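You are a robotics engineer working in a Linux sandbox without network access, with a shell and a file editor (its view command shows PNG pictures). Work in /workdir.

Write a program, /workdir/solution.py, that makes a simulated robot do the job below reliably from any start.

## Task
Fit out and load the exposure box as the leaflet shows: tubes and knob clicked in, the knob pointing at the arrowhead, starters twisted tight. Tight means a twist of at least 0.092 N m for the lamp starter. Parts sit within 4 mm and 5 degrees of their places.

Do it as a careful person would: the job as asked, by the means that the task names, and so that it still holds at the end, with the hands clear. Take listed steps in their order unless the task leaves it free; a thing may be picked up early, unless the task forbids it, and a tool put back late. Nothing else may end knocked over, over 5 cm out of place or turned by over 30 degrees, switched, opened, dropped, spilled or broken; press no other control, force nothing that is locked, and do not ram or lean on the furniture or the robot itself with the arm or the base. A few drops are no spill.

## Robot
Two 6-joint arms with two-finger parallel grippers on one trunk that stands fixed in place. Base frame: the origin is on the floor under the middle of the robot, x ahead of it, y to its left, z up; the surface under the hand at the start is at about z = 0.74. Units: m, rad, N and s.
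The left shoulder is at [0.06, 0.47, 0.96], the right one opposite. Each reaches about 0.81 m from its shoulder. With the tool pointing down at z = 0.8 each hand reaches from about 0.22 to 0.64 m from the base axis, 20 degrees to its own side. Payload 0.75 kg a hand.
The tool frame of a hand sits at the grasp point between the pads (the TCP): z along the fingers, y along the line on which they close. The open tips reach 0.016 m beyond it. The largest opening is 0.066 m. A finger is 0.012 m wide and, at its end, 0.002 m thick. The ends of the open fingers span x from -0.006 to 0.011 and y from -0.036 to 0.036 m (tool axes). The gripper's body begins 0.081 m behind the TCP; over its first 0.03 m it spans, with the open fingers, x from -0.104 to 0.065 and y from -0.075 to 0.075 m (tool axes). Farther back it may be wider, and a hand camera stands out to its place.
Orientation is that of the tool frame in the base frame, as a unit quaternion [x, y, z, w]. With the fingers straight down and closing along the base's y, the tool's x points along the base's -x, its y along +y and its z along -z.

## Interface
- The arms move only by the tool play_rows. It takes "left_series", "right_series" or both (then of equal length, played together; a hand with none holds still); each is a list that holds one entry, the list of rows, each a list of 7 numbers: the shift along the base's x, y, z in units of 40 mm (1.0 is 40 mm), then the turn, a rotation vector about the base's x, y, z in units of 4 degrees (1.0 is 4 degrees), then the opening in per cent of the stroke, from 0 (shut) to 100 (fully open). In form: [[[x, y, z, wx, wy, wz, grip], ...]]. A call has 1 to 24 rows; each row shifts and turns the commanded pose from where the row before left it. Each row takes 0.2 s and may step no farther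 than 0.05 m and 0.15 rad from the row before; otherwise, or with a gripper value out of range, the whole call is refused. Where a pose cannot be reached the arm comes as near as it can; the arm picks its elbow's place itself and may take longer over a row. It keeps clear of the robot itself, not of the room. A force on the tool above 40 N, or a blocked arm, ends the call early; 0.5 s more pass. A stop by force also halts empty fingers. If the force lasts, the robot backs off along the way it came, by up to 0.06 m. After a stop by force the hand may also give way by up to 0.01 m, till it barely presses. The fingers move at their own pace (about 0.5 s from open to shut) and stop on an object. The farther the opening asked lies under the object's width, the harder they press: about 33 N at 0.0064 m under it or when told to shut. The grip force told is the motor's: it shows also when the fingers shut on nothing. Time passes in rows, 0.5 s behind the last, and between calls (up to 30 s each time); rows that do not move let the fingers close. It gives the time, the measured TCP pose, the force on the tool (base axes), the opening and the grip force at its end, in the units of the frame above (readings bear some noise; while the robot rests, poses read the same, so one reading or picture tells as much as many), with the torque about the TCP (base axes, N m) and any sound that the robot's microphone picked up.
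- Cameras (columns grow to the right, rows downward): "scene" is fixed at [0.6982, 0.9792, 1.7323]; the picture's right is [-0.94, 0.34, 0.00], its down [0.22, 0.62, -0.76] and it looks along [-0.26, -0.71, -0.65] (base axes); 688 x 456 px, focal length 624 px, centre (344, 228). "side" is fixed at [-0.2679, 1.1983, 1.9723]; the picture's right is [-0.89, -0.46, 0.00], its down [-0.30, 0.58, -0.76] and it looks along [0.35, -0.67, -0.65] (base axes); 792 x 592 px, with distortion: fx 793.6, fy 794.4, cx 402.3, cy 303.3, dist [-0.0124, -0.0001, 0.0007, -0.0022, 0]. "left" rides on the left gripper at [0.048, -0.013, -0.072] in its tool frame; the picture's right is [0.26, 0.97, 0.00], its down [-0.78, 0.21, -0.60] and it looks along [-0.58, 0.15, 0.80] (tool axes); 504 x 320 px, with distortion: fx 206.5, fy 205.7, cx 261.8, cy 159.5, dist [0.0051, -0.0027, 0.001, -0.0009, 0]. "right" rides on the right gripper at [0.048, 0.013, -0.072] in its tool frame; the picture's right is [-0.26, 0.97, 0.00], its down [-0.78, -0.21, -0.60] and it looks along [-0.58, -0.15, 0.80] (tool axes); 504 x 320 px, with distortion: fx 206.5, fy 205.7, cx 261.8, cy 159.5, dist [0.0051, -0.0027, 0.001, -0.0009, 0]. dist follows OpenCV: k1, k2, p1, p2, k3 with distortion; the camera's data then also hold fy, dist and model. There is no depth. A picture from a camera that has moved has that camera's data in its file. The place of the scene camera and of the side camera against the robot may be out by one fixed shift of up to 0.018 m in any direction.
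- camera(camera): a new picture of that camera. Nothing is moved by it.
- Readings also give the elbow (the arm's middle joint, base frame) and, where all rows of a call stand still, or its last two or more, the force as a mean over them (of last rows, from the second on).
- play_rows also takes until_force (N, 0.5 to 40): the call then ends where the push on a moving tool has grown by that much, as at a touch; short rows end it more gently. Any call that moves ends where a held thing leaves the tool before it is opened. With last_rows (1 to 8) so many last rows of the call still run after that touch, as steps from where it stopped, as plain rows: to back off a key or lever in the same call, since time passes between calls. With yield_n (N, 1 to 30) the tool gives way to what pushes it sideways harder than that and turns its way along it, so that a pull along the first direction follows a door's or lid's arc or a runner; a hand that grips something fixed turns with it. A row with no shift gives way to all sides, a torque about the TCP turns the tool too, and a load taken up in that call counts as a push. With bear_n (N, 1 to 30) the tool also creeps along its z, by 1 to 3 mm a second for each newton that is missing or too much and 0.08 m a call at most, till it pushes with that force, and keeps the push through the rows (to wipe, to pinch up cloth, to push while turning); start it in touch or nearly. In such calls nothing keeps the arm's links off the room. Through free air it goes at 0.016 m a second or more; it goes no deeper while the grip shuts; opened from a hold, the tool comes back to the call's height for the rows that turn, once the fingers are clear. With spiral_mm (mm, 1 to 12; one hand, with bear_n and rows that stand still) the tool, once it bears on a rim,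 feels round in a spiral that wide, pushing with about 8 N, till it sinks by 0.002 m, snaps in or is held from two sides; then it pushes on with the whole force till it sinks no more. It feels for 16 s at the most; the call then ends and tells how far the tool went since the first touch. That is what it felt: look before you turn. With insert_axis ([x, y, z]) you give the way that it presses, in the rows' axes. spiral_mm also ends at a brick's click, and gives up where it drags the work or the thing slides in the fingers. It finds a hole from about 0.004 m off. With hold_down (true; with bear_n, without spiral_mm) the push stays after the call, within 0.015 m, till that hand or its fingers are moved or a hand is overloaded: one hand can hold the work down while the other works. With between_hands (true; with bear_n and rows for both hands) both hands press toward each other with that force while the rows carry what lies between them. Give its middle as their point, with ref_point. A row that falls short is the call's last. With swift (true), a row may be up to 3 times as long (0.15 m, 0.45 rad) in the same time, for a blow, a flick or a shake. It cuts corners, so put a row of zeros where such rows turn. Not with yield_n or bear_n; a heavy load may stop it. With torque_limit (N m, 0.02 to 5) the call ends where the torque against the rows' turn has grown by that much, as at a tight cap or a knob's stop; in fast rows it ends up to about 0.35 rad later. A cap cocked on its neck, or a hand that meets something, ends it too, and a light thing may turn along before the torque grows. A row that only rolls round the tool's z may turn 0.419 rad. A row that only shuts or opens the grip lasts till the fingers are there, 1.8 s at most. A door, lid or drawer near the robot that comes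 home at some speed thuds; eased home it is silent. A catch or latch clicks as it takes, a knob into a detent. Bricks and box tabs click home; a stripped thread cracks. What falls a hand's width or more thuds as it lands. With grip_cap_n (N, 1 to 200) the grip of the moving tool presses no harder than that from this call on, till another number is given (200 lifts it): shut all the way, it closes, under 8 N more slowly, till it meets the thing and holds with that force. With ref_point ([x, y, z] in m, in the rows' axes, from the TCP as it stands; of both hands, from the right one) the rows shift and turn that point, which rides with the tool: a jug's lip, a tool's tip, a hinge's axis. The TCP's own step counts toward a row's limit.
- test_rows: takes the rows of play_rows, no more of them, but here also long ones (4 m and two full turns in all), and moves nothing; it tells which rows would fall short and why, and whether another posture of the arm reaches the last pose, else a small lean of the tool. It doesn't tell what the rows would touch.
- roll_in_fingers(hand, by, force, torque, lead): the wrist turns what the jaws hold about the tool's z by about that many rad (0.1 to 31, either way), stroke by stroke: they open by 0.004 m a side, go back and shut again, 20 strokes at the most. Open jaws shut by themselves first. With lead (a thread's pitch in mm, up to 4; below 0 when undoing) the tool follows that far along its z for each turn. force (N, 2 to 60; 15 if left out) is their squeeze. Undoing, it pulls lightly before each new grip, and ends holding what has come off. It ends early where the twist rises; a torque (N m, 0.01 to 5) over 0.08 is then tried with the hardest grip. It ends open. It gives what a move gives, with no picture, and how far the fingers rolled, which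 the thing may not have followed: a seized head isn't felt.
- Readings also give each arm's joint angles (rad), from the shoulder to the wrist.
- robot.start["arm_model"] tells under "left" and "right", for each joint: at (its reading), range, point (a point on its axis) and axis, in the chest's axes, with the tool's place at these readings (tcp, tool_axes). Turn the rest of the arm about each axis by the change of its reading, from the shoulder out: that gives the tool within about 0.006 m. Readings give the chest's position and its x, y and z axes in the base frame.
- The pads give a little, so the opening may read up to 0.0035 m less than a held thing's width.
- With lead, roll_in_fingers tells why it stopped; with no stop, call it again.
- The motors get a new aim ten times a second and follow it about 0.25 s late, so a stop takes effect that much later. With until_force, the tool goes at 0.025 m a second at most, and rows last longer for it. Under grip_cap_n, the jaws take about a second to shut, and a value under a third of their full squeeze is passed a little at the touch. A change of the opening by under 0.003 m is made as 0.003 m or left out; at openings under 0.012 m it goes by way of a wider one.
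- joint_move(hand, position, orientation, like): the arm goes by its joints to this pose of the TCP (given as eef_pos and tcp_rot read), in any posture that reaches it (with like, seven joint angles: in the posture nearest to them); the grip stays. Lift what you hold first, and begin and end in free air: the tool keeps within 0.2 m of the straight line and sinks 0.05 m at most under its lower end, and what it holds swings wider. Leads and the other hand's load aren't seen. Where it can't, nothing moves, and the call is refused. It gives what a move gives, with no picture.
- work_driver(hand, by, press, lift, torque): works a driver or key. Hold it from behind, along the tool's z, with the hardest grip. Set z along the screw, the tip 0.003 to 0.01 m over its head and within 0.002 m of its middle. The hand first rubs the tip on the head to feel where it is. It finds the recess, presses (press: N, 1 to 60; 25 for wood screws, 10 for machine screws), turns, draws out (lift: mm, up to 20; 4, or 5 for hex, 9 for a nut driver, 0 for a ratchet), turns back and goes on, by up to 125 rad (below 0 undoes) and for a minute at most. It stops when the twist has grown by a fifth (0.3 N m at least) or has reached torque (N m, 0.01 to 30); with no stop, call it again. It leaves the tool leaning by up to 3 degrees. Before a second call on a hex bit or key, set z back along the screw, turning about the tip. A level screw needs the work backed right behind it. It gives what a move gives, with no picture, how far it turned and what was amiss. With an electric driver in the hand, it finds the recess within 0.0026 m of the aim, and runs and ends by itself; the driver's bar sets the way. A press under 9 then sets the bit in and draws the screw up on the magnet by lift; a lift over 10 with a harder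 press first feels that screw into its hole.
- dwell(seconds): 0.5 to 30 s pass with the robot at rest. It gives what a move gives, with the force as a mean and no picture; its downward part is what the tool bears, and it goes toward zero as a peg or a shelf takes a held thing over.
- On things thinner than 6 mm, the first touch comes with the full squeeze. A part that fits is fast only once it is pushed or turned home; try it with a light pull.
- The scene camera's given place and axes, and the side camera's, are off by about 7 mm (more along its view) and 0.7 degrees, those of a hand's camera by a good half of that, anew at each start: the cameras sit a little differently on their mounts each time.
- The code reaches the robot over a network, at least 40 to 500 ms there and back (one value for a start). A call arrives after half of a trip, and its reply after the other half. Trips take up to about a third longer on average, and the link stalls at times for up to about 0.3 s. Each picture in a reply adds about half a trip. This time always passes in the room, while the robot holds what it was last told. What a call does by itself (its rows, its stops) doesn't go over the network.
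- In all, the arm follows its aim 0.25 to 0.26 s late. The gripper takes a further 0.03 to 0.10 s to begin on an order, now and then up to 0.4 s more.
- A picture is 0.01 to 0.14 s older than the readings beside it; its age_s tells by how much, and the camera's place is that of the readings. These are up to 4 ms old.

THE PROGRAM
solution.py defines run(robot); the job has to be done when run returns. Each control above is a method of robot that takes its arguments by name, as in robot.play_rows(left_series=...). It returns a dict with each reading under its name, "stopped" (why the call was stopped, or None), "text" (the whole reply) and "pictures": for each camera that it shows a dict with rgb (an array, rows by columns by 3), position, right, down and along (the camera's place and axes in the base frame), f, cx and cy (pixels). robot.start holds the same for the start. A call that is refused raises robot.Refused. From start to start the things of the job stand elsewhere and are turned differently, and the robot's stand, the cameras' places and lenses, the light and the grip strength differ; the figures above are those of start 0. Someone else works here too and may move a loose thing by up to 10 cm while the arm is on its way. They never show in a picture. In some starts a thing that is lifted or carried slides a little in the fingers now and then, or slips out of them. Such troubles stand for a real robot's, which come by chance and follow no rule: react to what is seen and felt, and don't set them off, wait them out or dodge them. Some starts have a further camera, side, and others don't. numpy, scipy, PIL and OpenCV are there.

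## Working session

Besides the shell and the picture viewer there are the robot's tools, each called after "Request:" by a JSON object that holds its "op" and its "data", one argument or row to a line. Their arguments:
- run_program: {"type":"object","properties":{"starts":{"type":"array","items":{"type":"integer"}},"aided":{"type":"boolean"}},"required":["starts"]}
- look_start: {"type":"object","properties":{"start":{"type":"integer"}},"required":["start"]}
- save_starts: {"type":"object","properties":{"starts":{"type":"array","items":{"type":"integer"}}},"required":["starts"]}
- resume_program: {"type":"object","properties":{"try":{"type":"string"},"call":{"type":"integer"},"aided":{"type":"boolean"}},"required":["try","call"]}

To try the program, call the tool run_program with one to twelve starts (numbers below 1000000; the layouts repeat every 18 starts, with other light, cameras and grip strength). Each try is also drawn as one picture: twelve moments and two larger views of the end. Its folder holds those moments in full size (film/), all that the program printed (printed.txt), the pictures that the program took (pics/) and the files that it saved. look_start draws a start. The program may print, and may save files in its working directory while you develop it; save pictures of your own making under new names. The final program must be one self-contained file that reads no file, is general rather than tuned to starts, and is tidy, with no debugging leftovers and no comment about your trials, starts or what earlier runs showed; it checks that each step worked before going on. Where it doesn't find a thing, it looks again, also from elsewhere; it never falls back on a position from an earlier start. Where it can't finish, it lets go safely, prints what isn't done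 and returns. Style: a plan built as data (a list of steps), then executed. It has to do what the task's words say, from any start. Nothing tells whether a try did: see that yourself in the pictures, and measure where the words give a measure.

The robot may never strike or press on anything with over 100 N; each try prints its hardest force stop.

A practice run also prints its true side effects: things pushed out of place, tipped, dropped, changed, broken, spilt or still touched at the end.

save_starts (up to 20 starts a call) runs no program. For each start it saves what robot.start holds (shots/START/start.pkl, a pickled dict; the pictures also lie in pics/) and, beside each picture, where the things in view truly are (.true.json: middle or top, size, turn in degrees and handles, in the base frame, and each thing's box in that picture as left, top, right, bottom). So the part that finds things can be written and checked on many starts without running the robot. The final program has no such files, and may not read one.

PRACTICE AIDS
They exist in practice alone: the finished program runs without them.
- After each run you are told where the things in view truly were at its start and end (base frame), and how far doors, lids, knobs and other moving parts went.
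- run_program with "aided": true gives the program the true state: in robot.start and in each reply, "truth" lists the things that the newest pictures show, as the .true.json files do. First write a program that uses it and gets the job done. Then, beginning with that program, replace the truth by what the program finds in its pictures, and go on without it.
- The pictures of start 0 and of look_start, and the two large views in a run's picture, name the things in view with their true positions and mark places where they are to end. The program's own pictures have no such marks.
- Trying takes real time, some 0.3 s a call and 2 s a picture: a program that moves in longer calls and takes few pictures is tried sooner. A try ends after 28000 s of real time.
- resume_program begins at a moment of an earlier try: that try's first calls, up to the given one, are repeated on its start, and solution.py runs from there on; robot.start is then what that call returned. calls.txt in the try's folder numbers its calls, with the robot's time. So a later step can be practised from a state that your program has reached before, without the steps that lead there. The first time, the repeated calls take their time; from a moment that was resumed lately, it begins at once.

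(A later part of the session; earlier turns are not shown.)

```bash
cd /workdir && cat src/80_handling.py src/85_fitting.py src/88_plan.py src/90_main.py; echo ------; cat tmp/over.py; echo -----; cat dev/tools.py dev/all.py build.sh dev/tr.py
```

```text
# ---------------------------------------------------------------------------------------------------------------
# Taking, carrying and leaving things
# ---------------------------------------------------------------------------------------------------------------

HOVER = 50.0
BETWEEN_PADS = shift(PAD_MIDDLE, 0, 9)


def lifted(pose, height):
    return shift(z=height) @ pose


def has_hold(arm):
    return abs(arm.gap - arm.grasp.width + 1.5) < 4


def carried(arm):
    """The held thing as it stands in the room."""
    return Thing(arm.held.kind, arm.pose() @ arm.held.pose)


def fit_between_pads(view, thing, pads):
    """The pose of a held thing, which may have slid or swung between the pads."""
    lever = norm(thing.middle - place(pads)) + thing.shape.radius
    poses = pads @ turn(Y, np.linspace(-3, 3, 7) * min(5 / lever, 0.12)) @ inverse(pads) @ thing.pose
    offsets = np.array([(x, 0, z) for x, z in product(np.linspace(-9, 9, 9), repeat=2)]) @ pads[:3, :3].T
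    scores = np.array([agreement(view, thing.shape, pose, offsets)[0] for pose in poses])
    starts = [thing.pose] + [shift(*offsets[scores[k].argmax()]) @ poses[k] for k in (-scores.max(1)).argsort()[:4]]
    fits = [fit(view, thing.shape, pose, (3, 0.5, 3, 0.012, 0.1, 0.02), pads, (), (10, 6, 4, 3, 2.5)) for pose in starts]
    merits = np.array([(met - 0.25).sum() for _, met in fits])
    merits[0] += 0.15 * abs(merits.max())
    pose = fits[merits.argmax()][0]
    return pose @ turn(Z, line_angle(view, pose)) if thing.kind == 'knob' else pose


def look_in_hand(arm):
    """Takes a picture and finds in it how the thing lies between the fingers."""
    if not has_hold(arm):
        raise Setback(f'the {arm.held.kind} is not between the fingers')
    view = arm.view()
    arm.held.pose = inverse(arm.pose()) @ fit_between_pads(view, carried(arm), arm.pose() @ BETWEEN_PADS)
    return view


def close_on(arm, room, thing, tool):
    """Comes down around the thing, grips it and lifts it."""
    room.misses.append(tool)
    arm.glide(lifted(tool, 24))
    arm.settle(lifted(tool, 24), tolerance=1.3)
    if arm.glide(tool, 8, touching=True)['stopped'] or arm.pose()[Z, 3] > tool[Z, 3] + 5:
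        raise Setback(f'the fingers met something at the {thing.kind}')
    arm.grip(0)
    miss = to_vector(inverse(arm.pose()) @ tool) * (1, 0, 1, 0, 1, 0)
    arm.held, arm.origin = Thing(thing.kind, from_vector(miss) @ inverse(tool) @ thing.pose), thing.pose
    if not has_hold(arm):
        arm.held = None
        raise Setback(f'the fingers did not shut on the {thing.kind}')
    room.things.remove(thing)
    room.misses.pop()
    arm.glide(lifted(arm.pose(), 25))


def let_go(arm, room, spare=10.0):
    """Opens the fingers and draws them up; gives the thing."""
    thing = carried(arm)
    arm.glide(arm.pose(), touching=True)
    arm.grip(arm.grasp.width + spare)
    arm.held = None
    room.things.append(thing)
    arm.glide(lifted(arm.pose(), HOVER))
    return thing


def set_down(arm, room, pose):
    """Leaves the held thing at this pose, on a level."""
    travel(arm, room, arm.solve(lifted(pose @ inverse(arm.held.pose), 30)))
    look_in_hand(arm)
    tool = pose @ inverse(arm.held.pose)
    arm.glide(lifted(tool, 8))
    arm.glide(lifted(tool, -2), 4, touching=True)
    thing = let_go(arm, room, arm.grasp.opening - arm.grasp.width)
    offset = place(thing.pose) - place(pose)
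    thing.pose = shift(*offset * (1, 1, offset[Z] > 4)) @ pose
    return thing


def choose(arms, room, kind, goal, steepest, begun):
    """A loose thing of the kind and its next leg: the one that is under way, else the nearest that can be taken."""
    if not room.loose(kind) and not look_for(arms, room, lambda: room.loose(kind), [kind], room.lost.get(kind)):
        raise Failure(f'no {kind} was found')
    for thing in sorted(room.loose(kind), key=lambda thing: norm(thing.middle - begun)):
        if leg := next_leg(arms, room, thing, goal, steepest):
            return thing, leg
    raise Setback(f'no grasp takes a {kind} to its place')


def fetch(arms, room, kind, goal, steepest):
    """Ends with a thing of the kind in a hand that can take it to the goal; gives that arm and the goal as gripped."""
    begun = place(goal)
    for _ in range(10):
        thing, leg = choose(arms, room, kind, goal, steepest, begun)
        arm, planned, begun = leg.arm, thing.pose, thing.middle
        make_way(arms, room, arm)
        arm.grasp, arm.opening, room.lost[kind] = leg.grasp, leg.grasp.opening, begun
        travel(arm, room, arm.solve(lifted(leg.tool, HOVER)))
        room.update(arm.view(), [kind], thing)
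        tool = thing.pose @ inverse(planned) @ leg.tool
        change = difference(tool, leg.tool)
        if thing not in room.things or norm(change[:3]) > 8 or norm(change[3:]) > 0.15:
            continue
        close_on(arm, room, thing, tool)
        if leg.last:
            return arm, leg.end
        begun = set_down(arm, room, leg.end).middle
    raise Setback(f'the {kind} could not be brought')
# ---------------------------------------------------------------------------------------------------------------
# Putting the parts in their places
# ---------------------------------------------------------------------------------------------------------------

TIGHT_READING = 0.17
FEELING = [(0, 0), (0, 0)] + [(r * np.cos(a), r * np.sin(a)) for r, a in zip(np.linspace(1.2, 2.6, 7), 2.4 * np.arange(7))]


@dataclass
class Step:
    """A part goes to a pose in the frame of its base. It meets its guide at the entry height above that pose,
    slides down it to the rest height, and is then made fast."""
    name: str
    kind: str
    base: str
    pose: np.ndarray
    entry: float
    rest: float = 0.0
    fasten: object = None
    steepest: float = 36 * DEG


def base_of(room, step):
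    return next(thing for thing in room.all(step.base) if thing.fitted)


def as_seen(view, room, arm, base):
    """How the picture has the base moved from where it is known: that is what is left of the arm's errors."""
    others = room.besides(base) + ([carried(arm)] if arm.held else [])
    spread = (2, 2, 1.5, 0.005, 0.005, 0.008 if base is room.box else 0.02)
    return fit(view, base.shape, base.pose, spread, view.pose, others, (7, 4, 3, 2.5))[0] @ inverse(base.pose)


def above(arm, goal):
    return carried(arm).pose[Z, 3] - goal[Z, 3]


def lower_into(arm, room, step, goal):
    """Brings the held part down into its guide, feeling around for it; gives the goal as the arm has it."""
    lowest = shift(z=arm.held.shape.corners[0, Z]) if step.kind != 'tube' else shift()
    travel(arm, room, arm.solve(lifted(goal @ inverse(arm.held.pose), step.entry + 22)))
    for x, y in FEELING:
        arm.glide(lifted(goal @ inverse(arm.held.pose), step.entry + 6))
        aim = as_seen(look_in_hand(arm), room, arm, base_of(room, step)) @ goal
        tool = shift(x, y) @ aim @ inverse(arm.held.pose)
        centres, radii = hand_spheres(arm.gap)
        if joint_margin(arm.solve(tool)) < -0.1 or room.clearance(transform(tool, centres), radii) < -3:
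            raise Setback(f'the {step.kind} has slid too far in the fingers')
        arm.settle(lifted(tool, step.entry + 5), place(arm.held.pose @ lowest))
        arm.glide(lifted(tool, max(step.entry - 5, step.rest)), 4, touching=True)
        if above(arm, aim) > step.entry - 2.5:
            arm.glide(arm.pose(), push=-9 * UP)
        if above(arm, aim) < max(step.entry - 2.5, step.rest + 1):
            arm.glide(lifted(tool, step.rest - 1.5), 5, touching=True)
            if above(arm, aim) < step.rest + 3:
                return aim
    raise Setback(f'the {step.kind} did not go into its place')


def push_till_snap(arm, tool):
    snaps = arm.snaps
    for force in (14, 21, 26, 30):
        if arm.glide(shift(*(place(arm.pose()) - place(tool)) * (0.5, 0.5, 0)) @ tool, 3, push=-force * UP)['stopped']:
            break
        if arm.snaps > snaps:
            break
    return arm.snaps > snaps


def click_in(arm, room, goal, aim):
    """Pushes the part home while it is held, and with the fingertips if it slides in them."""
    snapped = push_till_snap(arm, aim @ inverse(arm.held.pose))
    thing = let_go(arm, room, 7)
    if not snapped:
        top = place(aim) * (1, 1, 0) + UP * transform(aim, thing.shape.points)[:, Z].max()
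        tool = shift(*top - place(arm.pose() @ shift(PAD_MIDDLE, 0, 16))) @ arm.pose()
        arm.grip(7 if thing.kind == 'tube' else 12)
        arm.settle(lifted(tool, 10), np.array([PAD_MIDDLE, 0, 16]))
        arm.glide(lifted(tool, 2), 4, touching=True)
        snapped = push_till_snap(arm, tool)
        arm.glide(lifted(arm.pose(), HOVER))
    return thing, snapped


def twisting_strokes(arm, room, goal):
    """The longest run of tool poses that turn a starter clockwise, with the tool as upright as can be."""
    tools = goal @ turn(Z, -circle(90)) @ np.array([[grasp.pose] for grasp in GRASPS['starter'][:len(TILTS)]])
    joints = arm.solve(tools)
    centres, radii = hand_spheres(30)
    usable = (joint_margin(joints) > 0.02) & (room.clearance(transform(tools, centres), radii) > 1)
    usable &= np.abs(joints - np.roll(joints, -1, 1)).max(-1) < 0.3
    runs = np.cumprod([np.roll(usable, -k, 1) for k in range(36)], 0).sum(0)
    merit = runs - 0.45 * np.abs(TILTS)[:, None] - 0.5 * norm(joints - arm.joints) - 100 * (runs < 4)
    tilt, first = np.unravel_index(merit.argmax(), merit.shape)
    return np.roll(tools[tilt], -first, 0)[:runs[tilt, first] + 1]


def twist_tight(arm, room, goal, aim):
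    """Turns the starter, stroke by stroke, till the twist at the wrist shows that it is at its stop."""
    thing = let_go(arm, room, 12)
    thing.pose, turned, firm = goal, 0.0, 0
    room.things.remove(thing)
    stroke = twisting_strokes(arm, room, goal)
    room.things.append(thing)
    while turned < 230 * DEG and firm < 2 and len(stroke) > 3:
        travel(arm, room, arm.solve(lifted(stroke[0], 30)))
        tools = as_seen(arm.view(), room, arm, room.box) @ stroke
        arm.settle(lifted(tools[0], 22), place(BETWEEN_PADS), 1.0)
        arm.glide(tools[0], 8, touching=True)
        arm.grip(0)
        done = 0
        while done < len(tools) - 1 and firm < 2:
            count = max(3, int((84 * DEG - turned) / (4 * DEG)))
            part = tools[done + 1:done + 1 + count]
            arm.drive(arm.solve(part[::-2][::-1]), push=-5 * UP)
            done, turned = done + len(part), turned + len(part) * 4 * DEG
            firm += turned > 90 * DEG and abs(arm.torque @ arm.pose()[:3, Z]) > TIGHT_READING
        arm.grip(33)
        arm.glide(lifted(arm.pose(), 30))
    arm.glide(lifted(arm.pose(), 20))
    return thing, firm >= 2


def misfit(arm, room, step, thing, goal):
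    """Looks at a part that was let go; gives how far (mm) and by what angle it is off its place."""
    view = arm.view()
    moved, others = as_seen(view, room, arm, base_of(room, step)), room.besides(thing)
    results = [scored_fit(view, thing.kind, pose, (3, 3, 3, 0.04, 0.04, 0.08), None, others, (9, 6, 4, 3, 2.5))
               for pose in (moved @ goal, thing.pose)]
    pose, score, _ = max(results, key=lambda result: result[1])
    thing.pose = inverse(moved) @ pose
    error = difference(thing.pose, goal)
    return (norm(error[:3]), norm(error[3:])) if score > 0.5 * LOOKS[thing.kind].enough else (np.inf, np.inf)


def carry_out(arms, room, step):
    goal = base_of(room, step).pose @ step.pose
    arm, goal = fetch(arms, room, step.kind, goal, step.steepest)
    aim = lower_into(arm, room, step, goal)
    thing, fast = step.fasten(arm, room, goal, aim) if step.fasten else (let_go(arm, room, 8), True)
    distance, angle = misfit(arm, room, step, thing, goal)
    if not fast:
        raise Setback(f'the {step.kind} is not fast')
    if step.fasten and distance < 8 and angle < 15 * DEG:
        thing.pose = goal
    elif distance > 3.8 or angle > 4 * DEG:
        raise Setback(f'the {step.kind} is {distance:.1f} mm and {angle / DEG:.1f} degrees off its place')
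    thing.fitted = True


def recover(arms, room):
    """Leaves the hands empty and clear: what is still held goes back to where it was taken."""
    for arm in arms:
        if arm.held and has_hold(arm):
            arm.glide(lifted(arm.pose(), 30))
            set_down(arm, room, arm.origin)
        elif not is_parked(arm):
            if arm.held:
                room.lost[arm.held.kind], arm.held = carried(arm).middle, None
            arm.grip(max(arm.gap + 10, 30))
            arm.glide(lifted(arm.pose(), 40))
# ---------------------------------------------------------------------------------------------------------------
# The plan, in the leaflet's order
# ---------------------------------------------------------------------------------------------------------------

ATTEMPTS = 5
PLAN = [
    *(Step(f'tube {number}', 'tube', 'box', shift(x, WELL_Y, 22) @ turn(Z, np.pi / 2) @ LYING, 17, 1.5, click_in)
      for number, x in enumerate(CLIP_XS[::-1], 1)),
    *(Step(f'starter {number}', 'starter', 'box', shift(x, SOCKET_Y, 40.5), 12, 0.5, twist_tight)
      for number, x in enumerate(SOCKET_XS[::-1], 1)),
    Step('knob', 'knob', 'box', shift(*SHAFT, 34.8), 10, 1.5, click_in),
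    Step('glass', 'glass', 'box', shift(0, WELL_Y, LEDGE_Z), 5.5),
    Step('screen', 'screen', 'box', shift(0, WELL_Y, LEDGE_Z + PANE_Z), 13),
    Step('pad', 'pad', 'screen', shift(z=2), 26),
    *(Step(f'weight {number}', 'weight', 'pad', shift(0, y, 21), 29) for number, y in enumerate((PIN_Y, -PIN_Y), 1)),
]
def persist(arms, room, step):
    """Carries out a step, starting over after each setback."""
    for attempt in range(1, ATTEMPTS + 1):
        try:
            return carry_out(arms, room, step)
        except Setback as setback:
            print(f'{step.name}, attempt {attempt}: {setback}')
            recover(arms, room)
    raise Failure(f'gave up on {step.name}')


def run(robot):
    arms, room, waiting = [Arm(robot, 'left'), Arm(robot, 'right')], Room(), list(PLAN)
    try:
        survey(arms, room)
        while waiting:
            persist(arms, room, waiting[0])
            print(f'{waiting.pop(0).name}: done')
    except (Failure, robot.Refused) as trouble:
        print(f'Stopped: {trouble}. Not done: {", ".join(step.name for step in waiting)}.')
    try:
        recover(arms, room)
        make_way(arms, room)
    except (Failure, robot.Refused) as trouble:
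        print(f'The arms are not parked: {trouble}.')
------
def fit_between_pads(view, thing, pads):
    lever = norm(thing.middle - place(pads)) + thing.shape.radius
    poses = pads @ turn(Y, np.linspace(-3, 3, 7) * min(5 / lever, 0.12)) @ inverse(pads) @ thing.pose
    offsets = np.array([(x, 0, z) for x, z in product(np.linspace(-9, 9, 9), repeat=2)]) @ pads[:3, :3].T
    scores = np.array([agreement(view, thing.shape, pose, offsets)[0] for pose in poses])
    starts = [thing.pose] + [shift(*offsets[scores[k].argmax()]) @ poses[k] for k in (-scores.max(1)).argsort()[:4]]
    spread = (2.5, 0.4, 1.5, 0.008, 2.5 / lever, 0.012)
    fits = [fit(view, thing.shape, pose, spread, pads, (), (10, 6, 4, 3, 2.5)) for pose in starts]
    merits = np.array([(met - 0.15).sum() * max(0.1, 0.5 + agreement(view, thing.shape, pose)[0][0]) for pose, met in fits])
    if os.environ.get('V'): print(thing.kind, merits.round(0), [len(m) for _, m in fits], np.round([m.mean() for _, m in fits],2), np.round([agreement(view, thing.shape, pose)[0][0] for pose, _ in fits],2), np.round([norm(difference(p,thing.pose)[3:])/DEG for p,_ in fits]))
    pose = fits[merits.argmax() if merits.max() > 1.3 * merits[0] + 3 else 0][0]
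    return pose @ turn(Z, line_angle(view, pose)) if thing.kind == 'knob' else pose
-----
# development only
import pickle as _pk, time as _time, sys as _sys, traceback as _tb
np.set_printoptions(precision=0, suppress=True, linewidth=200, legacy="1.25")
def _callers():
    f, out = _sys._getframe(2), []
    while f:
        if f.f_code.co_name not in ('g', 'call', '<lambda>', '<module>'): out.append(f.f_code.co_name)
        if f.f_code.co_name == 'run': break
        f = f.f_back
    return out[::-1]
class Rec:
    def __init__(s, robot):
        s._r = robot; s.start = robot.start; s.Refused = robot.Refused; s.step = 'survey'; s.room = None
        s.log = [('start', {}, s._strip(robot.start), {})]; s.time = 0; s.first = 0; Rec.me = s
    def _strip(s, r):
        r = dict(r)
        if r.get('pictures'): r['pictures'] = {c: {k: v for k, v in p.items() if k != 'rgb'} for c, p in r['pictures'].items()}
        return r
    def __getattr__(s, name):
        f = getattr(s._r, name)
        def call(**kw):
            r = f(**kw); s.log.append((name, kw, s._strip(r), dict(step=s.step, stack=_callers(), cpu=_time.process_time()))); s.time = r.get('time_s', s.time); return r
        return call
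    def tag(s, **kw): s.log[-1][3].update(kw)
    def note(s, *a): s.log[-1][3].setdefault('notes', []).append(' '.join(map(str, a)))
    def save(s): _pk.dump(s.log, open('log.pkl', 'wb'))
def _wrap(cls, name, after):
    f = getattr(cls, name)
    def g(s, *a, **k):
        r = f(s, *a, **k); after(s, r, *a, **k); return r
    setattr(cls, name, g)
def _after(name, after):
    f = globals()[name]
    def g(*a, **k):
        r = f(*a, **k); after(r, *a, **k); return r
    globals()[name] = g
def _things(room): return room and [(t.kind, t.pose, t.fitted) for t in room.things]
_wrap(Arm, 'view', lambda s, v: s.robot.tag(side=s.side, joints=s.joints, gap=s.gap, pose=v.pose, mount=s.mount, zero=s.zero, base=s.base, cast=v.cast, held=s.held and (s.held.kind, s.held.pose), things=_things(s.robot.room)))
_wrap(Arm, 'command', lambda s, r, aims, **k: s.robot.tag(side=s.side, joints=s.joints, aim=s.aim, aims=np.array(aims), pose=s.pose(), held=s.held and (s.held.kind, s.held.pose)))
_wrap(Arm, 'drive', lambda s, r, path, push=NO_PUSH, **k: s.robot.tag(path=np.array(path), push=push, goal=s.pose(path[-1])))
_wrap(Room, '__init__', lambda s, r: setattr(Rec.me, 'room', s))
_wrap(Room, 'update', lambda s, r, *a, **k: Rec.me.tag(things_after=_things(s)))
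_wrap(Setback, '__init__', lambda s, r, text: Rec.me.note('SETBACK', text))
_after('look_in_hand', lambda v, arm: Rec.me.tag(held_after=arm.held.pose))
_after('as_seen', lambda M, view, room, arm, base: Rec.me.tag(as_seen=M))
_after('misfit', lambda r, *a: Rec.me.note('misfit', np.round(r[0], 1), np.round(r[1] / DEG, 1)))
_after('next_leg', lambda l, arms, room, thing, *a: Rec.me.note('leg', l and (l.arm.side, GRASPS[thing.kind].index(l.grasp), l.grasp.width, round(angle_between(l.tool[:3, Z], -UP) / DEG), place(thing.pose), place(l.end), l.last)))
def true_pose(t):
    c = np.array(t['centre']) * 1000 - [0, 0, 740]; a = t['yaw'] * DEG; n = t['name']
    kind = next(k for k in ('box', 'leaflet', 'rest', 'tube', 'starter', 'knob', 'glass', 'screen', 'pad', 'weight', '') if k in n)
    if kind == 'tube' or kind == 'starter' and 60 < t['tilt'] < 120: return kind, shift(*c) @ turn(Z, a) @ LYING
    if kind == 'starter': return kind, shift(*c) @ turn(Y, t['tilt'] * DEG)
    if kind == 'leaflet': return kind, shift(c[0], c[1], 0) @ turn(Z, a + 90 * DEG) @ shift(x=-96.5) @ turn(Y, 36 * DEG)
    return kind, shift(c[0], c[1], c[2] - 500 * t['size'][2]) @ turn(Z, a + 90 * DEG)
def extra(r):
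    return [l for l in r['text'].split('\n') if l and not l.startswith(('left_', 'right_', 'time_s', 'chest', 'left joints', 'right joints'))]
def checkpoint(robot, name, arms, room):
    n = len(robot.log) - 1 + robot.first
    _pk.dump((n, [{k: (v.__dict__ if isinstance(v, (Thing, Grasp)) else v) for k, v in a.__dict__.items() if k != 'robot'} for a in arms], {k: ([t.__dict__ for t in v] if k == 'things' else v) for k, v in room.__dict__.items()}), open(f'ck_{n}_{name.replace(" ", "")}.pkl', 'wb'))
    return n
def restore(robot, path):
    robot.first, As, R = _pk.load(open(path, 'rb')); arms = []
    for d in As:
        a = Arm.__new__(Arm); a.__dict__.update(d); a.robot = robot; a.held = a.held and Thing(**a.held); a.grasp = a.grasp and Grasp(**a.grasp); arms.append(a)
    room = Room(); room.__dict__.update(R); room.things = [Thing(**t) for t in room.things]
    return arms, room
_persist, _run = persist, run
def persist(arms, room, step):
    Rec.me.step = step.name; checkpoint(Rec.me, step.name, arms, room); Rec.me.tag(box=room.box.pose); Rec.me.save()
    return _persist(arms, room, step)
_print = print
def print(*a):
    if not str(a[0]).endswith(': done'): _print(f'[{len(Rec.me.log) - 1}]', *a)
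def run(robot):
    robot = Rec(robot)
    try: globals().get('main', _run)(robot)
    finally: robot.save(); _print('time', robot.time, 'cpu', round(_time.process_time()), 'calls', len(robot.log))
# whole program, logged
#!/bin/bash
# build.sh [dev files]  -> solution.py ; without an argument the final program
cd /workdir
files=$(ls src/[1-9]*.py); if [ -n "$1" ]; then files="$files dev/tools.py $*"; fi
python - $files <<'P'
import sys
open('solution.py','w').write('\n\n\n'.join(open(f).read().strip('\n') for f in sys.argv[1:])+'\n')
P
python -c "import ast;ast.parse(open('/workdir/solution.py').read())" && wc -l solution.py
"""trace: python dev/tr.py RUN [first last | step]"""
exec(open('/workdir/dev/lib.py').read())
np.set_printoptions(precision=1)
run=sys.argv[1]; log=load(run) if run!='mock' else pickle.load(open('/workdir/tmp/log.pkl','rb'))
a=sys.argv[2:]
tb=[true_pose(t)[1] for e in log for t in e[2].get('truth',[]) if 'box' in t['name']]; eb=[t['box'] for *_,t in log if 'box' in t]
W=eb[0]@inverse(tb[0]) if tb and eb else None
def V(v,d=1): return '('+','.join(f'{x:.{d}f}' for x in v)+')'
if not a:
    last=None
    for i,(n,kw,r,t) in enumerate(log):
        if t.get('step')!=last: last=t.get('step'); print(f"\n{i} t={r.get('time_s',0):.0f} cpu={t.get('cpu',0):.0f} {last}:",end=' ')
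        for x in t.get('notes',[]): print(f'[{i}]',x,end=' ')
        if r.get('stopped'): print(f'[{i}] STOP',r['stopped'][:40],end=' ')
    print(); sys.exit()
for i,(n,kw,r,t) in enumerate(log):
    if not (int(a[0])<=i<=int(a[1]) if a[0].isdigit() else t.get('step','').replace(' ','')==a[0]): continue
    st='>'.join(x for x in t.get('stack',[])[-4:] if x not in('command','drive','run','persist','carry_out','view')); s=t.get('side')
    o=f'{i} {s and s[0]} {st}'
    if n=='play_rows' and 'pose' not in t: continue
    if n=='play_rows':
        o+=' '+V(place(t['pose']))
        if 'goal' in t: o+=' err'+V(place(t['pose'])-place(t['goal']))
        if np.any(t.get('push',0)): o+=f" push{-t['push'][2]:.0f}"
        if 'travel' not in st: o+=' F'+V(r[s+'_contact_force'],0)+f" g{1000*r[s+'_finger_gap']:.1f}"
        if 'twist' in st: o+=f" Tz{r[s+'_wrist_torque'][2]:.2f} j6 {t['joints'][5]/DEG:.0f}"
        if t['held'] and 'travel' not in st: o+=' held'+V(place(t['pose']@t['held'][1]))
        if t['held'] and 'travel' not in st and W is not None and r.get('truth'):
            P=t['pose']@t['held'][1]; T=[(W@true_pose(x)[1],x['tilt']) for x in r['truth'] if true_pose(x)[0]==t['held'][0]]
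            if T: M,tl=min(T,key=lambda M:norm(place(M[0])-place(P))); o+=' true'+V(place(M))+f' {tl:.0f}'+(f' yaw{np.arctan2(M[1,0],M[0,0])/DEG:.0f}/{np.arctan2(P[1,0],P[0,0])/DEG:.0f}' if t['held'][0] in('knob','screen','pad','glass') else '')
        o+=' '.join(' '+l[:90] for l in r['text'].split('\n') if l.startswith('heard') or 'reach' in l)+(' STOP '+r['stopped'][:60] if r.get('stopped') else '')
    elif n=='camera':
        if 'as_seen' in t: o+=' seen'+V(place(t['as_seen']@t['pose']@inverse(t['mount']))-place(t['pose']@inverse(t['mount'])))
        if 'held_after' in t:
            d=difference(t['held_after'],t['held'][1]); o+=' inhand'+V(d[:3])+V(d[3:]/DEG)
            if W is not None:
                P=t['pose']@inverse(t['mount'])@t['held_after']; T=[W@M for k,M in map(true_pose,r['truth']) if k==t['held'][0]]
                if T: M=min(T,key=lambda M:norm(place(M)-place(P))); o+=' est-true'+V(place(P)-place(M))+' tilt%.1f'%min(x['tilt'] if true_pose(x)[0]==t['held'][0] and norm(place(W@true_pose(x)[1])-place(M))<.1 else 999 for x in r['truth'])
    print(o,*[x.replace('array','').replace('np.True_','T').replace('np.False_','F') for x in t.get('notes',[])])
```

```bash
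cd /workdir && cat dev/lib.py && cat tmp/mkhand.py tmp/t47.py && cat dev/ed.py && ls runs | tr '\n' ' '
```

```text
"""loads the sources as one namespace, for offline work"""
import glob as _g, pickle, json, os, time, sys
sys.path.insert(0,'/workdir/tmp')
for _f in sorted(_g.glob('/workdir/src/[1-8]*.py')): exec(compile(open(_f).read(),_f,'exec'))
from mont import mont
np.set_printoptions(precision=2,suppress=True,linewidth=200)
def load(run): return pickle.load(open(f'/workdir/runs/{run}/log.pkl','rb'))
_maps={}
def picture(run,log,i,cam):
    if run not in _maps:
        m={}
        for c in('left','right','scene','side'):
            files=sorted(_g.glob(f'/workdir/runs/{run}/pics/*_{c}.png'),key=lambda f:int(os.path.basename(f).split('_')[0]))
            idx=[k for k,e in enumerate(log) if c in (e[2].get('pictures') or {})]
            m.update({(k,c):f for k,f in zip(idx[::-1],files[::-1])})
        _maps[run]=m
    return dict(log[i][2]['pictures'][cam],rgb=cv2.imread(_maps[run][i,cam])[:,:,::-1].copy())
def draw(v,items=(),k=2,mask=False,gamma=0.75):
    im=255*(np.clip(v.rgb[:,:,::-1],0,255)/255)**gamma
    if mask: im[...,2]+=60*(1-v.free)
    im=cv2.resize(np.clip(im,0,255).astype(np.uint8),None,fx=k,fy=k,interpolation=cv2.INTER_CUBIC)
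    for kind,M in items:
        for p in (visible_edges(v,SHAPES[kind],M,())[1]+0.5)*k-0.5: cv2.circle(im,(int(p[0]*16),int(p[1]*16)),12,(0,0,255),-1,cv2.LINE_AA,4)
    return im
def show(ims,cols,w,h,labels=None): cv2.imwrite('/workdir/tmp/a.png',mont(ims,cols,w,h,labels) if labels else mont(ims,cols,w,h))
def told(p):
    M=shift(*(np.array(p['position'])*1000-[0,0,740])); M[:3,:3]=Rotation.from_matrix(np.array([p['right'],p['down'],p['along']]).T).as_matrix(); return M
def tcp(r,s):
    M=shift(*(np.array(r[s+'_eef_pos'])*1000-[0,0,740])); M[:3,:3]=Rotation.from_quat(r[s+'_tcp_rot']).as_matrix(); return M
def plot(D,w=420,h=280,title='',dots=False,x=None):
    D=np.asarray(D,float).reshape(len(D),-1); im=np.full((h,w,3),255,np.uint8); lo,hi=min(D.min(),0),max(D.max(),0)+1e-9
    x=np.arange(len(D)) if x is None else np.asarray(x,float); xs=35+(x-x.min())/max(np.ptp(x),1e-9)*(w-45); fy=lambda y:h-12-(y-lo)/(hi-lo)*(h-30)
    st=10**np.floor(np.log10((hi-lo)/2)); st*=2 if (hi-lo)/st>10 else 1
    for y in np.arange(np.ceil(lo/st)*st,hi,st): cv2.line(im,(30,int(fy(y))),(w,int(fy(y))),(215,215,215) if abs(y)>1e-9 else (0,0,0)); cv2.putText(im,f'{y:g}'[:5],(0,int(fy(y))+4),0,.38,(0,0,0))
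    for c,d in zip([(0,0,220),(0,160,0),(220,0,0),(0,170,220),(200,0,200),(120,120,120)],D.T):
        P=np.c_[xs,fy(d)].astype(np.int32)
        if dots:
            for p in P: cv2.circle(im,tuple(p),2,c,-1)
        else: cv2.polylines(im,[P],False,c,1,cv2.LINE_AA)
    cv2.putText(im,f'{title} x:{x.min():.3g}..{x.max():.3g}',(40,12),0,.45,(0,0,0)); return im
exec(open('/workdir/dev/tools.py').read().split('def true_pose')[1].split('def extra')[0].join(['def true_pose','']))
_casts={}
def cast_of(run,log,side):
    if (run,side) not in _casts:
        c=[view_at(run,log,i,0).own_cast() for i in [i for i,e in enumerate(log) if e[0]=='camera' and e[1]['camera']==side][:18]]
        _casts[run,side]=np.median([x for x in c if x is not None],0)
    return _casts[run,side]
def views(run,whats,log=None):
    """(view, tags, true things in the estimated world) with the final calibration"""
    log=log or load(run); cal={t['side']:t['cal'] for _,_,_,t in log if 'cal' in t}
    tb=[true_pose(t)[1] for e in log for t in e[2].get('truth',[]) if 'box' in t['name']][0]; W=views.W=cal["right"][3]@inverse(tb)
    for i,(n,kw,r,t) in enumerate(log):
        if n=='camera' and t.get('what') in whats:
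            zero,base,mount=cal[t['side']][:3]; v=View(picture(run,log,i,t['side']),base@forward(t['joints']+zero)@mount,cast_of(run,log,t['side']))
            for side,part in product((-1,1),(np.vstack([FINGER_TIP,FINGER_WAIST,FINGER_ROOT]),KNUCKLE)): v.cover(transform(inverse(mount),on_finger(part,t['gap'],side)))
            T=[true_pose(x) for x in r['truth']]
            yield v,t,[Thing(k,W@M) for k,M in T if k in SHAPES]
def crop(v,items,k=3,pad=12):
    uv=np.vstack([v.project(transform(M,SHAPES[kd].points)) for kd,M in items]); lo=np.clip(uv.min(0)-pad,0,v.size-8).astype(int)*k; hi=np.clip(uv.max(0)+pad,8,v.size).astype(int)*k
    return draw(v,items,k)[lo[1]:hi[1],lo[0]:hi[0]]
RUNS8=[f'008_start{n}' for n in(0,2,3,6,10,15)]
def layout(k):
    """arms and a room from the truth of a saved start"""
    class R: start=pickle.load(open(f'/workdir/shots/{k}/start.pkl','rb'))
    T={}
    for f in _g.glob(f'/workdir/shots/{k}/pics/*.true.json'):
        for t in json.load(open(f))['things']: T[t['name'],tuple(np.round(t['centre'],2))]=t
    room=Room(); room.things+=[Thing(*true_pose(t)) for t in T.values() if true_pose(t)[0] in SHAPES]
    room.box.fitted=True; room.bare=5.*((GRID[...,0]>room.box.pose[0,3]-200)&(abs(GRID[...,1])<650))
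    for t in T.values():
        if "rest" in t["name"]: room.covered=9.*(abs(transform(inverse(true_pose(t)[1]),GRID)[...,:2])<52).all(-1)
    return [Arm(R,'left'),Arm(R,'right')],room
def shots_of(run,whats,log=None):
    """(index, view as the program had it, tags, true things in the estimated world)"""
    log=log or load(run); cal={t['side']:t['cal'] for _,_,_,t in log if 'cal' in t}
    tb=[true_pose(t)[1] for e in log for t in e[2].get('truth',[]) if 'box' in t['name']][0]; W=views.W=cal["right"][3]@inverse(tb)
    for i,(n,kw,r,t) in enumerate(log):
        if n=='camera' and t.get('what') in whats:
            v=View(picture(run,log,i,t['side']),t['pose'],cast_of(run,log,t['side']))
            for side,part in product((-1,1),(np.vstack([FINGER_TIP,FINGER_WAIST,FINGER_ROOT]),KNUCKLE)): v.cover(transform(inverse(t['mount']),on_finger(part,t['gap'],side)))
            yield i,v,t,[Thing(k,W@M) for k,M in map(true_pose,r['truth']) if k in SHAPES]

def view_at(run,log,i,cast=1):
    """the picture of call i as the program had it"""
    t=log[i][3]; v=View(picture(run,log,i,t['side']),t['pose'],cast_of(run,log,t['side']) if cast else np.zeros(3)); v.joints=t['joints']
    for side,part in product((-1,1),(np.vstack([FINGER_TIP,FINGER_WAIST,FINGER_ROOT]),KNUCKLE)): v.cover(transform(inverse(t['mount']),on_finger(part,t['gap'],side)))
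    return v
def world(log):
    """true -> estimated world"""
    return [t['box'] for *_,t in log if 'box' in t][0]@inverse([true_pose(t)[1] for e in log for t in e[2].get('truth',[]) if 'box' in t['name']][0])

def replay_view(a,run,log,i):
    """Arm.view of the present code on a logged picture"""
    t=log[i][3]; a.joints,a.gap=t['joints'],t['gap']
    class R:
        @staticmethod
        def camera(camera): return dict(pictures={camera:picture(run,log,i,camera)})
    a.robot=R; return a.view()
# collect in-hand pictures
exec(open('/workdir/dev/lib.py').read())
out=[]
for run in sys.argv[1:]:
    log=load(run); W=world(log); last=None; cnt={}
    for i,(n,kw,r,t) in enumerate(log):
        if n=='camera' and 'held_after' in t:
            k=t['held'][0]; key=(t['step'],t['stack'][-3],t['side']); cnt[key]=cnt.get(key,0)+1
            if cnt[key]>(1 if k!='starter' else 2): continue
            T=t['pose']@inverse(t['mount']); P=T@t['held'][1]
            c=[(W@true_pose(x)[1],x['tilt']) for x in r['truth'] if true_pose(x)[0]==k]
            if not c: continue
            M,tilt=min(c,key=lambda M:norm(place(M[0])-place(P))); v=view_at(run,log,i)
            out.append(dict(run=run,i=i,kind=k,pic=picture(run,log,i,t['side']),pose=v.pose,cast=v.cast,free=v.free.astype(np.uint8),tool=T,prior=P,true=M,tilt=tilt))
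pickle.dump(out,open('/workdir/tmp/hand.pkl','wb')); from collections import Counter; print(Counter(o['kind'] for o in out))
exec(open('/workdir/dev/lib.py').read())
exec(open('/workdir/tmp/over.py').read()) if os.path.exists('/workdir/tmp/over.py') else 0
np.set_printoptions(precision=1)
D=[d for d in pickle.load(open('/workdir/tmp/hand.pkl','rb')) if d['kind'] in sys.argv[1].split(',') or sys.argv[1]=='all']
seen=set(); DD=[]
for d in D:
    if (d['run'],d['kind'],d['i']//12) not in seen and not(d['run']=='018_start29' and d['kind']=='glass' and d['i']>450): DD.append(d)
    seen|={(d['run'],d['kind'],d['i']//12+j) for j in(0,1)}
S={'prior':None,'loose':((3,.5,3,.012,.1,.02),(10,6,4,3,2.5)),'mid':((1,.2,1,.004,.025,.006),(10,6,4,3,2.5)),'tight':((.4,.15,.4,.002,.01,.004),(10,6,4,3,2.5))}
for k in PARTS:
    ds=[d for d in DD if d['kind']==k]
    if not ds: continue
    R={s:[] for s in S}
    for d in ds:
        v=View(d['pic'],d['pose'],d['cast']); v.free=d['free'].astype(np.float32); pads=d['tool']@BETWEEN_PADS
        for s,a in S.items():
            P,met=(d['prior'],np.ones(1)) if a is None else fit(v,SHAPES[k],d['prior'],a[0],pads,(),a[1])
            tl=angle_between(P[:3,2],UP)/DEG
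            R[s].append([*((place(P)-place(d['true']))@d['tool'][:3,:3]),tl-d['tilt'] if k!='tube' else abs(tl-90),met.mean()])
    print(k,len(ds))
    for s in S:
        r=np.array(R[s]); print(f'   {s:6s} mean',r[:,:4].mean(0),'sd',r[:,:4].std(0),'max',abs(r[:,:4]).max(0),'share %.2f min %.2f'%(r[:,4].mean(),r[:,4].min()))
def sub(f,a,b):
    import glob
    f=glob.glob(f'/workdir/src/{f}_*.py')[0] if str(f).isdigit() else f
    s=open(f).read(); assert s.count(a)==1,(f,s.count(a),a); open(f,'w').write(s.replace(a,b))
002_start1 003_start1 004_start1 005_start1 006_start0 006_start11 006_start13 006_start8 007_start0 007_start6 008_start0 008_start10 008_start15 008_start2 008_start3 008_start6 009_start2 010_start11 010_start2 011_start2 012_start0 012_start1 013_start1 014_start0 014_start3 014_start8 015_start3 016_start3 017_start0 017_start3 017_start8 018_start18 018_start20 018_start24 018_start29 018_start30 018_start34 019_start18 019_start20 019_start29 019_start34 
```

```bash
cd /workdir && python tmp/t47.py glass,screen,pad,weight 2>&1 | tail -22; python dev/tr.py 018_start30 glass | cut -c1-220; python dev/tr.py 018_start30 screen | cut -c1-220
```

```text
glass 6
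   prior  mean [ 0.3  0.3 -1.6 -0.9] sd [0.9 0.9 0.8 0.2] max [1.5 1.3 3.1 1.4] share 1.00 min 1.00
   loose  mean [-0.1  0.2 -2.2  0.2] sd [0.4 0.9 3.4 0.8] max [0.8 1.4 8.3 1.4] share 0.32 min 0.21
   mid    mean [ 0.3  0.4 -2.1 -0.8] sd [0.9 0.9 0.9 0.2] max [1.5 1.4 3.8 1.1] share 0.25 min 0.19
   tight  mean [ 0.2  0.3 -1.7 -0.9] sd [0.9 0.9 0.8 0.2] max [1.4 1.4 3.5 1.3] share 0.22 min 0.16
screen 5
   prior  mean [ 0.1  0.2 -0.7  0.3] sd [1.1 0.2 1.6 0.2] max [1.9 0.5 3.4 0.5] share 1.00 min 1.00
   loose  mean [ 0.1  0.1 -0.7  0.6] sd [0.9 0.2 1.1 0.3] max [1.7 0.4 2.3 1.1] share 0.40 min 0.32
   mid    mean [-0.1  0.1 -0.7  0.5] sd [1.  0.2 1.  0.2] max [1.9 0.5 2.4 0.8] share 0.40 min 0.33
   tight  mean [ 0.   0.2 -0.8  0.4] sd [1.1 0.1 1.4 0.1] max [2.  0.5 3.3 0.5] share 0.36 min 0.26
pad 5
   prior  mean [-0.6 -0.2  0.2  0. ] sd [0.8 0.4 0.9 0.4] max [1.3 0.8 1.1 0.7] share 1.00 min 1.00
   loose  mean [-0.2 -0.1 -1.1  0.2] sd [0.6 0.4 1.1 0.4] max [1.  0.8 2.5 0.9] share 0.30 min 0.26
   mid    mean [-0.6 -0.2 -0.1  0.2] sd [0.6 0.5 1.  0.3] max [1.3 0.8 1.4 0.8] share 0.26 min 0.21
   tight  mean [-0.6 -0.2  0.   0.1] sd [0.7 0.4 0.9 0.4] max [1.3 0.8 1.3 0.7] share 0.25 min 0.23
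weight 11
   prior  mean [ 0.3  0.2 -1.  -0.1] sd [1.3 0.4 1.2 0.3] max [2.8 0.8 3.2 0.5] share 1.00 min 1.00
   loose  mean [ 0.1  0.1 -1.3 -0.1] sd [0.9 0.4 1.1 0.3] max [1.7 1.  3.1 0.7] share 0.84 min 0.74
   mid    mean [ 0.   0.1 -1.3 -0.1] sd [0.8 0.4 1.1 0.3] max [1.7 1.  3.  0.5] share 0.84 min 0.74
   tight  mean [ 0.3  0.2 -1.1 -0.1] sd [1.1 0.4 1.2 0.3] max [2.8 0.9 3.  0.6] share 0.73 min 0.04
395 r make_way>travel (325.6,-473.7,316.2) err(-1.4,-1.8,-0.9)
396 l fetch>travel (573.7,439.4,75.8) err(4.3,0.8,1.0)
397 l fetch
398 l close_on>glide (567.5,440.0,47.2) err(-0.9,-0.5,-1.1) F(3,-2,4) g25.4
399 l close_on>glide (567.0,440.7,23.4) err(-1.3,0.1,-1.0) F(-9,0,4) g25.4
400 l fetch>close_on>grip (568.4,440.9,23.9) F(-5,0,6) g11.6
401 l close_on>glide (564.4,440.0,40.4) err(-3.9,-1.0,-8.4) F(2,-1,-10) g11.6 held(615.5,491.4,14.6) true(616.0,490.7,14.0) 2 yaw43/43
402 l lower_into>travel (367.8,144.9,100.3) err(-2.3,1.3,2.7)
403 l lower_into>glide (369.6,143.1,81.9) err(-0.6,-0.4,0.3) F(-3,3,-1) g11.6 held(442.6,145.6,57.7) true(442.1,144.1,57.0) 1 yaw-0/-0
404 l lower_into>look_in_hand seen(0.4,0.4,-0.5) inhand(-0.4,-0.3,0.4)(1.7,0.7,-0.4) est-true(0.1,1.1,0.3) tilt1.0
405 l settle>glide (369.7,146.6,73.8) err(-0.4,1.4,-4.5) F(10,-10,-8) g11.6 held(442.9,148.3,50.7) true(442.1,147.1,51.0) 0 yaw-0/-0
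406 l settle>glide (370.5,145.9,76.9) err(0.4,0.7,-1.5) F(10,-10,-9) g11.6 held(443.9,147.4,54.3) true(443.1,146.1,55.0) 1 yaw-0/-0
407 l settle>nudge (371.1,145.1,76.9) err(0.3,-0.2,0.0) F(-1,1,-6) g11.6 held(444.5,146.5,54.5) true(444.1,145.1,55.0) 1 yaw-0/-0
408 l settle>nudge (370.6,145.6,77.7) err(-0.1,0.4,0.9) F(-2,1,-7) g11.6 held(444.0,146.8,55.3) true(443.1,145.1,55.0) 1 yaw-1/-0
409 l lower_into>glide (371.2,144.7,73.9) err(1.0,-0.5,5.6) F(-1,1,5) g11.8 held(444.8,146.2,52.1) true(444.1,145.1,51.0) 2 yaw-0/0
410 l lower_into>glide (369.7,145.7,71.3) err(-1.4,1.0,-2.6) push9 F(2,-2,1) g11.8 held(443.3,147.3,49.3) true(442.1,146.1,49.0) 1 yaw-0/0
411 l lower_into>glide (371.2,142.9,79.6) err(1.5,-1.9,-0.2) F(0,-0,-11) g11.8 held(444.7,144.3,57.4) true(444.1,143.1,57.0) 1 yaw-0/-0
412 l lower_into>look_in_hand seen(0.9,-0.0,-0.3) inhand(-0.6,-0.1,0.1)(0.2,0.1,0.0) est-true(0.5,0.6,0.3) tilt1.0
413 l settle>nudge (371.7,144.5,80.5) err(1.3,-0.5,0.9) F(2,-3,-6) g11.8 held(445.2,145.4,58.5) true(444.1,145.1,58.0) 1 yaw-0/-0
414 l settle>nudge (370.0,144.2,80.0) err(-0.2,-0.8,-0.5) F(6,-6,-5) g11.8 held(443.3,145.2,57.4) true(443.1,145.1,57.0) 1 yaw-0/-0
415 l settle>nudge (369.6,146.8,79.5) err(-0.6,1.7,-0.5) F(3,-2,-6) g11.8 held(443.0,148.0,56.9) true(443.1,147.1,57.0) 1 yaw-0/-0
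416 l settle>nudge (368.9,144.9,79.9) err(-1.4,-0.2,0.4) F(-2,2,-5) g11.8 held(442.2,146.1,57.0) true(441.1,145.1,57.0) 0 yaw-0/-0
417 l settle>nudge (370.3,144.6,80.0) err(0.1,-0.5,0.0) F(0,-1,-5) g11.8 held(443.7,145.6,57.5) true(443.1,145.1,57.0) 1 yaw-0/-0
418 l lower_into>glide (371.1,145.2,72.7) err(0.4,-0.1,4.4) F(-0,-1,2) g11.8 held(444.6,146.0,51.0) true(444.1,145.1,51.0) 2 yaw-0/-0
419 l lower_into>glide (369.9,146.6,70.1) err(-1.1,1.4,-2.6) push9 F(1,-2,3) g11.8 held(443.5,147.4,48.3) true(443.1,147.1,48.0) 1 yaw-0/-0
420 l lower_into>glide (371.1,144.6,70.3) err(0.5,-0.7,3.9) F(-9,10,0) g11.8 held(444.7,145.4,48.4) true(444.1,145.1,47.0) 1 yaw-0/-0
421 l let_go>glide (370.7,144.7,69.4) err(-0.4,0.0,-0.9) F(-1,-1,-6) g11.8 held(444.2,145.5,47.3) true(444.1,145.1,47.0) 1 yaw-0/-0
422 l let_go>grip (371.6,145.5,69.4) F(2,-2,-4) g17.8 held(445.3,146.2,47.8) true(444.1,145.1,46.0) 0 yaw-0/-0
423 l let_go>glide (374.5,143.9,125.6) err(2.9,-1.6,6.1) F(0,-1,-8) g17.8
424 l misfit seen(-0.4,0.4,-0.5) misfit 3.0 0.4 leg ('left', 7, 18, 0, ([371., 425.,  -0.]), ([443., 146.,  51.]), True)
425 l fetch>travel (421.4,402.7,82.1) err(1.3,0.8,-0.6)
426 l fetch
427 l close_on>glide (420.9,403.6,57.2) err(0.2,1.3,1.0) F(2,0,5) g32.8
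428 l settle>nudge (420.3,402.6,56.5) err(-0.3,0.3,-0.7) F(-4,1,-1) g32.8
429 l close_on>glide (421.0,402.5,32.4) err(0.4,0.2,0.2) F(0,-1,5) g32.8
430 l fetch>close_on>grip (420.6,402.6,31.7) F(-3,0,5) g17.4
431 l close_on>glide (421.5,402.4,56.4) err(0.9,-0.2,-0.3) F(1,-0,-8) g17.4 held(372.4,426.5,24.1) true(371.8,425.3,25.0) 0 yaw157/157
432 l lower_into>travel (497.5,141.6,121.5) err(-0.1,-1.6,3.0)
433 l lower_into>glide (496.6,145.2,101.3) err(-1.0,1.9,-1.2) F(-1,1,3) g17.4 held(442.2,148.1,68.8) true(442.1,147.1,69.0) 0 yaw180/180
434 l lower_into>look_in_hand seen(0.0,-0.2,0.2) inhand(-0.5,0.0,0.4)(0.0,-1.0,-0.1) est-true(0.1,0.5,-0.6) tilt0.0
435 l settle>nudge (497.1,143.6,102.3) err(-0.1,-0.2,0.9) F(-6,6,-3) g17.4 held(442.7,145.8,69.3) true(442.1,146.1,70.0) 0 yaw180/-180
436 l lower_into>glide (499.7,141.8,94.1) err(2.0,-1.1,2.1) F(-14,11,-1) g17.4 held(445.4,144.4,61.0) true(444.1,144.1,62.0) 1 yaw180/-180
437 l lower_into>glide (498.8,141.4,84.1) err(1.2,-1.4,1.5) F(3,-2,4) g17.4 held(444.5,144.3,50.9) true(445.1,144.1,52.0) 1 yaw180/180
438 l let_go>glide (499.6,140.3,85.5) err(0.8,-1.1,1.5) F(-10,7,-3) g17.4 held(445.4,143.1,52.3) true(446.1,143.1,54.0) 1 yaw180/180
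439 l let_go>grip (500.0,139.8,86.6) F(0,-0,-0) g26.4 held(445.9,142.4,53.2) true(446.1,143.1,51.0) 0 yaw180/180
440 l let_go>glide (501.3,139.4,137.1) err(1.3,-0.4,0.4) F(6,-4,-5) g26.4
441 l misfit seen(-0.4,0.2,-0.2) misfit 3.0 1.2 leg ('right', 0, 14, 0, ([ 314., -216.,   -0.]), ([270.,   5.,   0.]), False)
```

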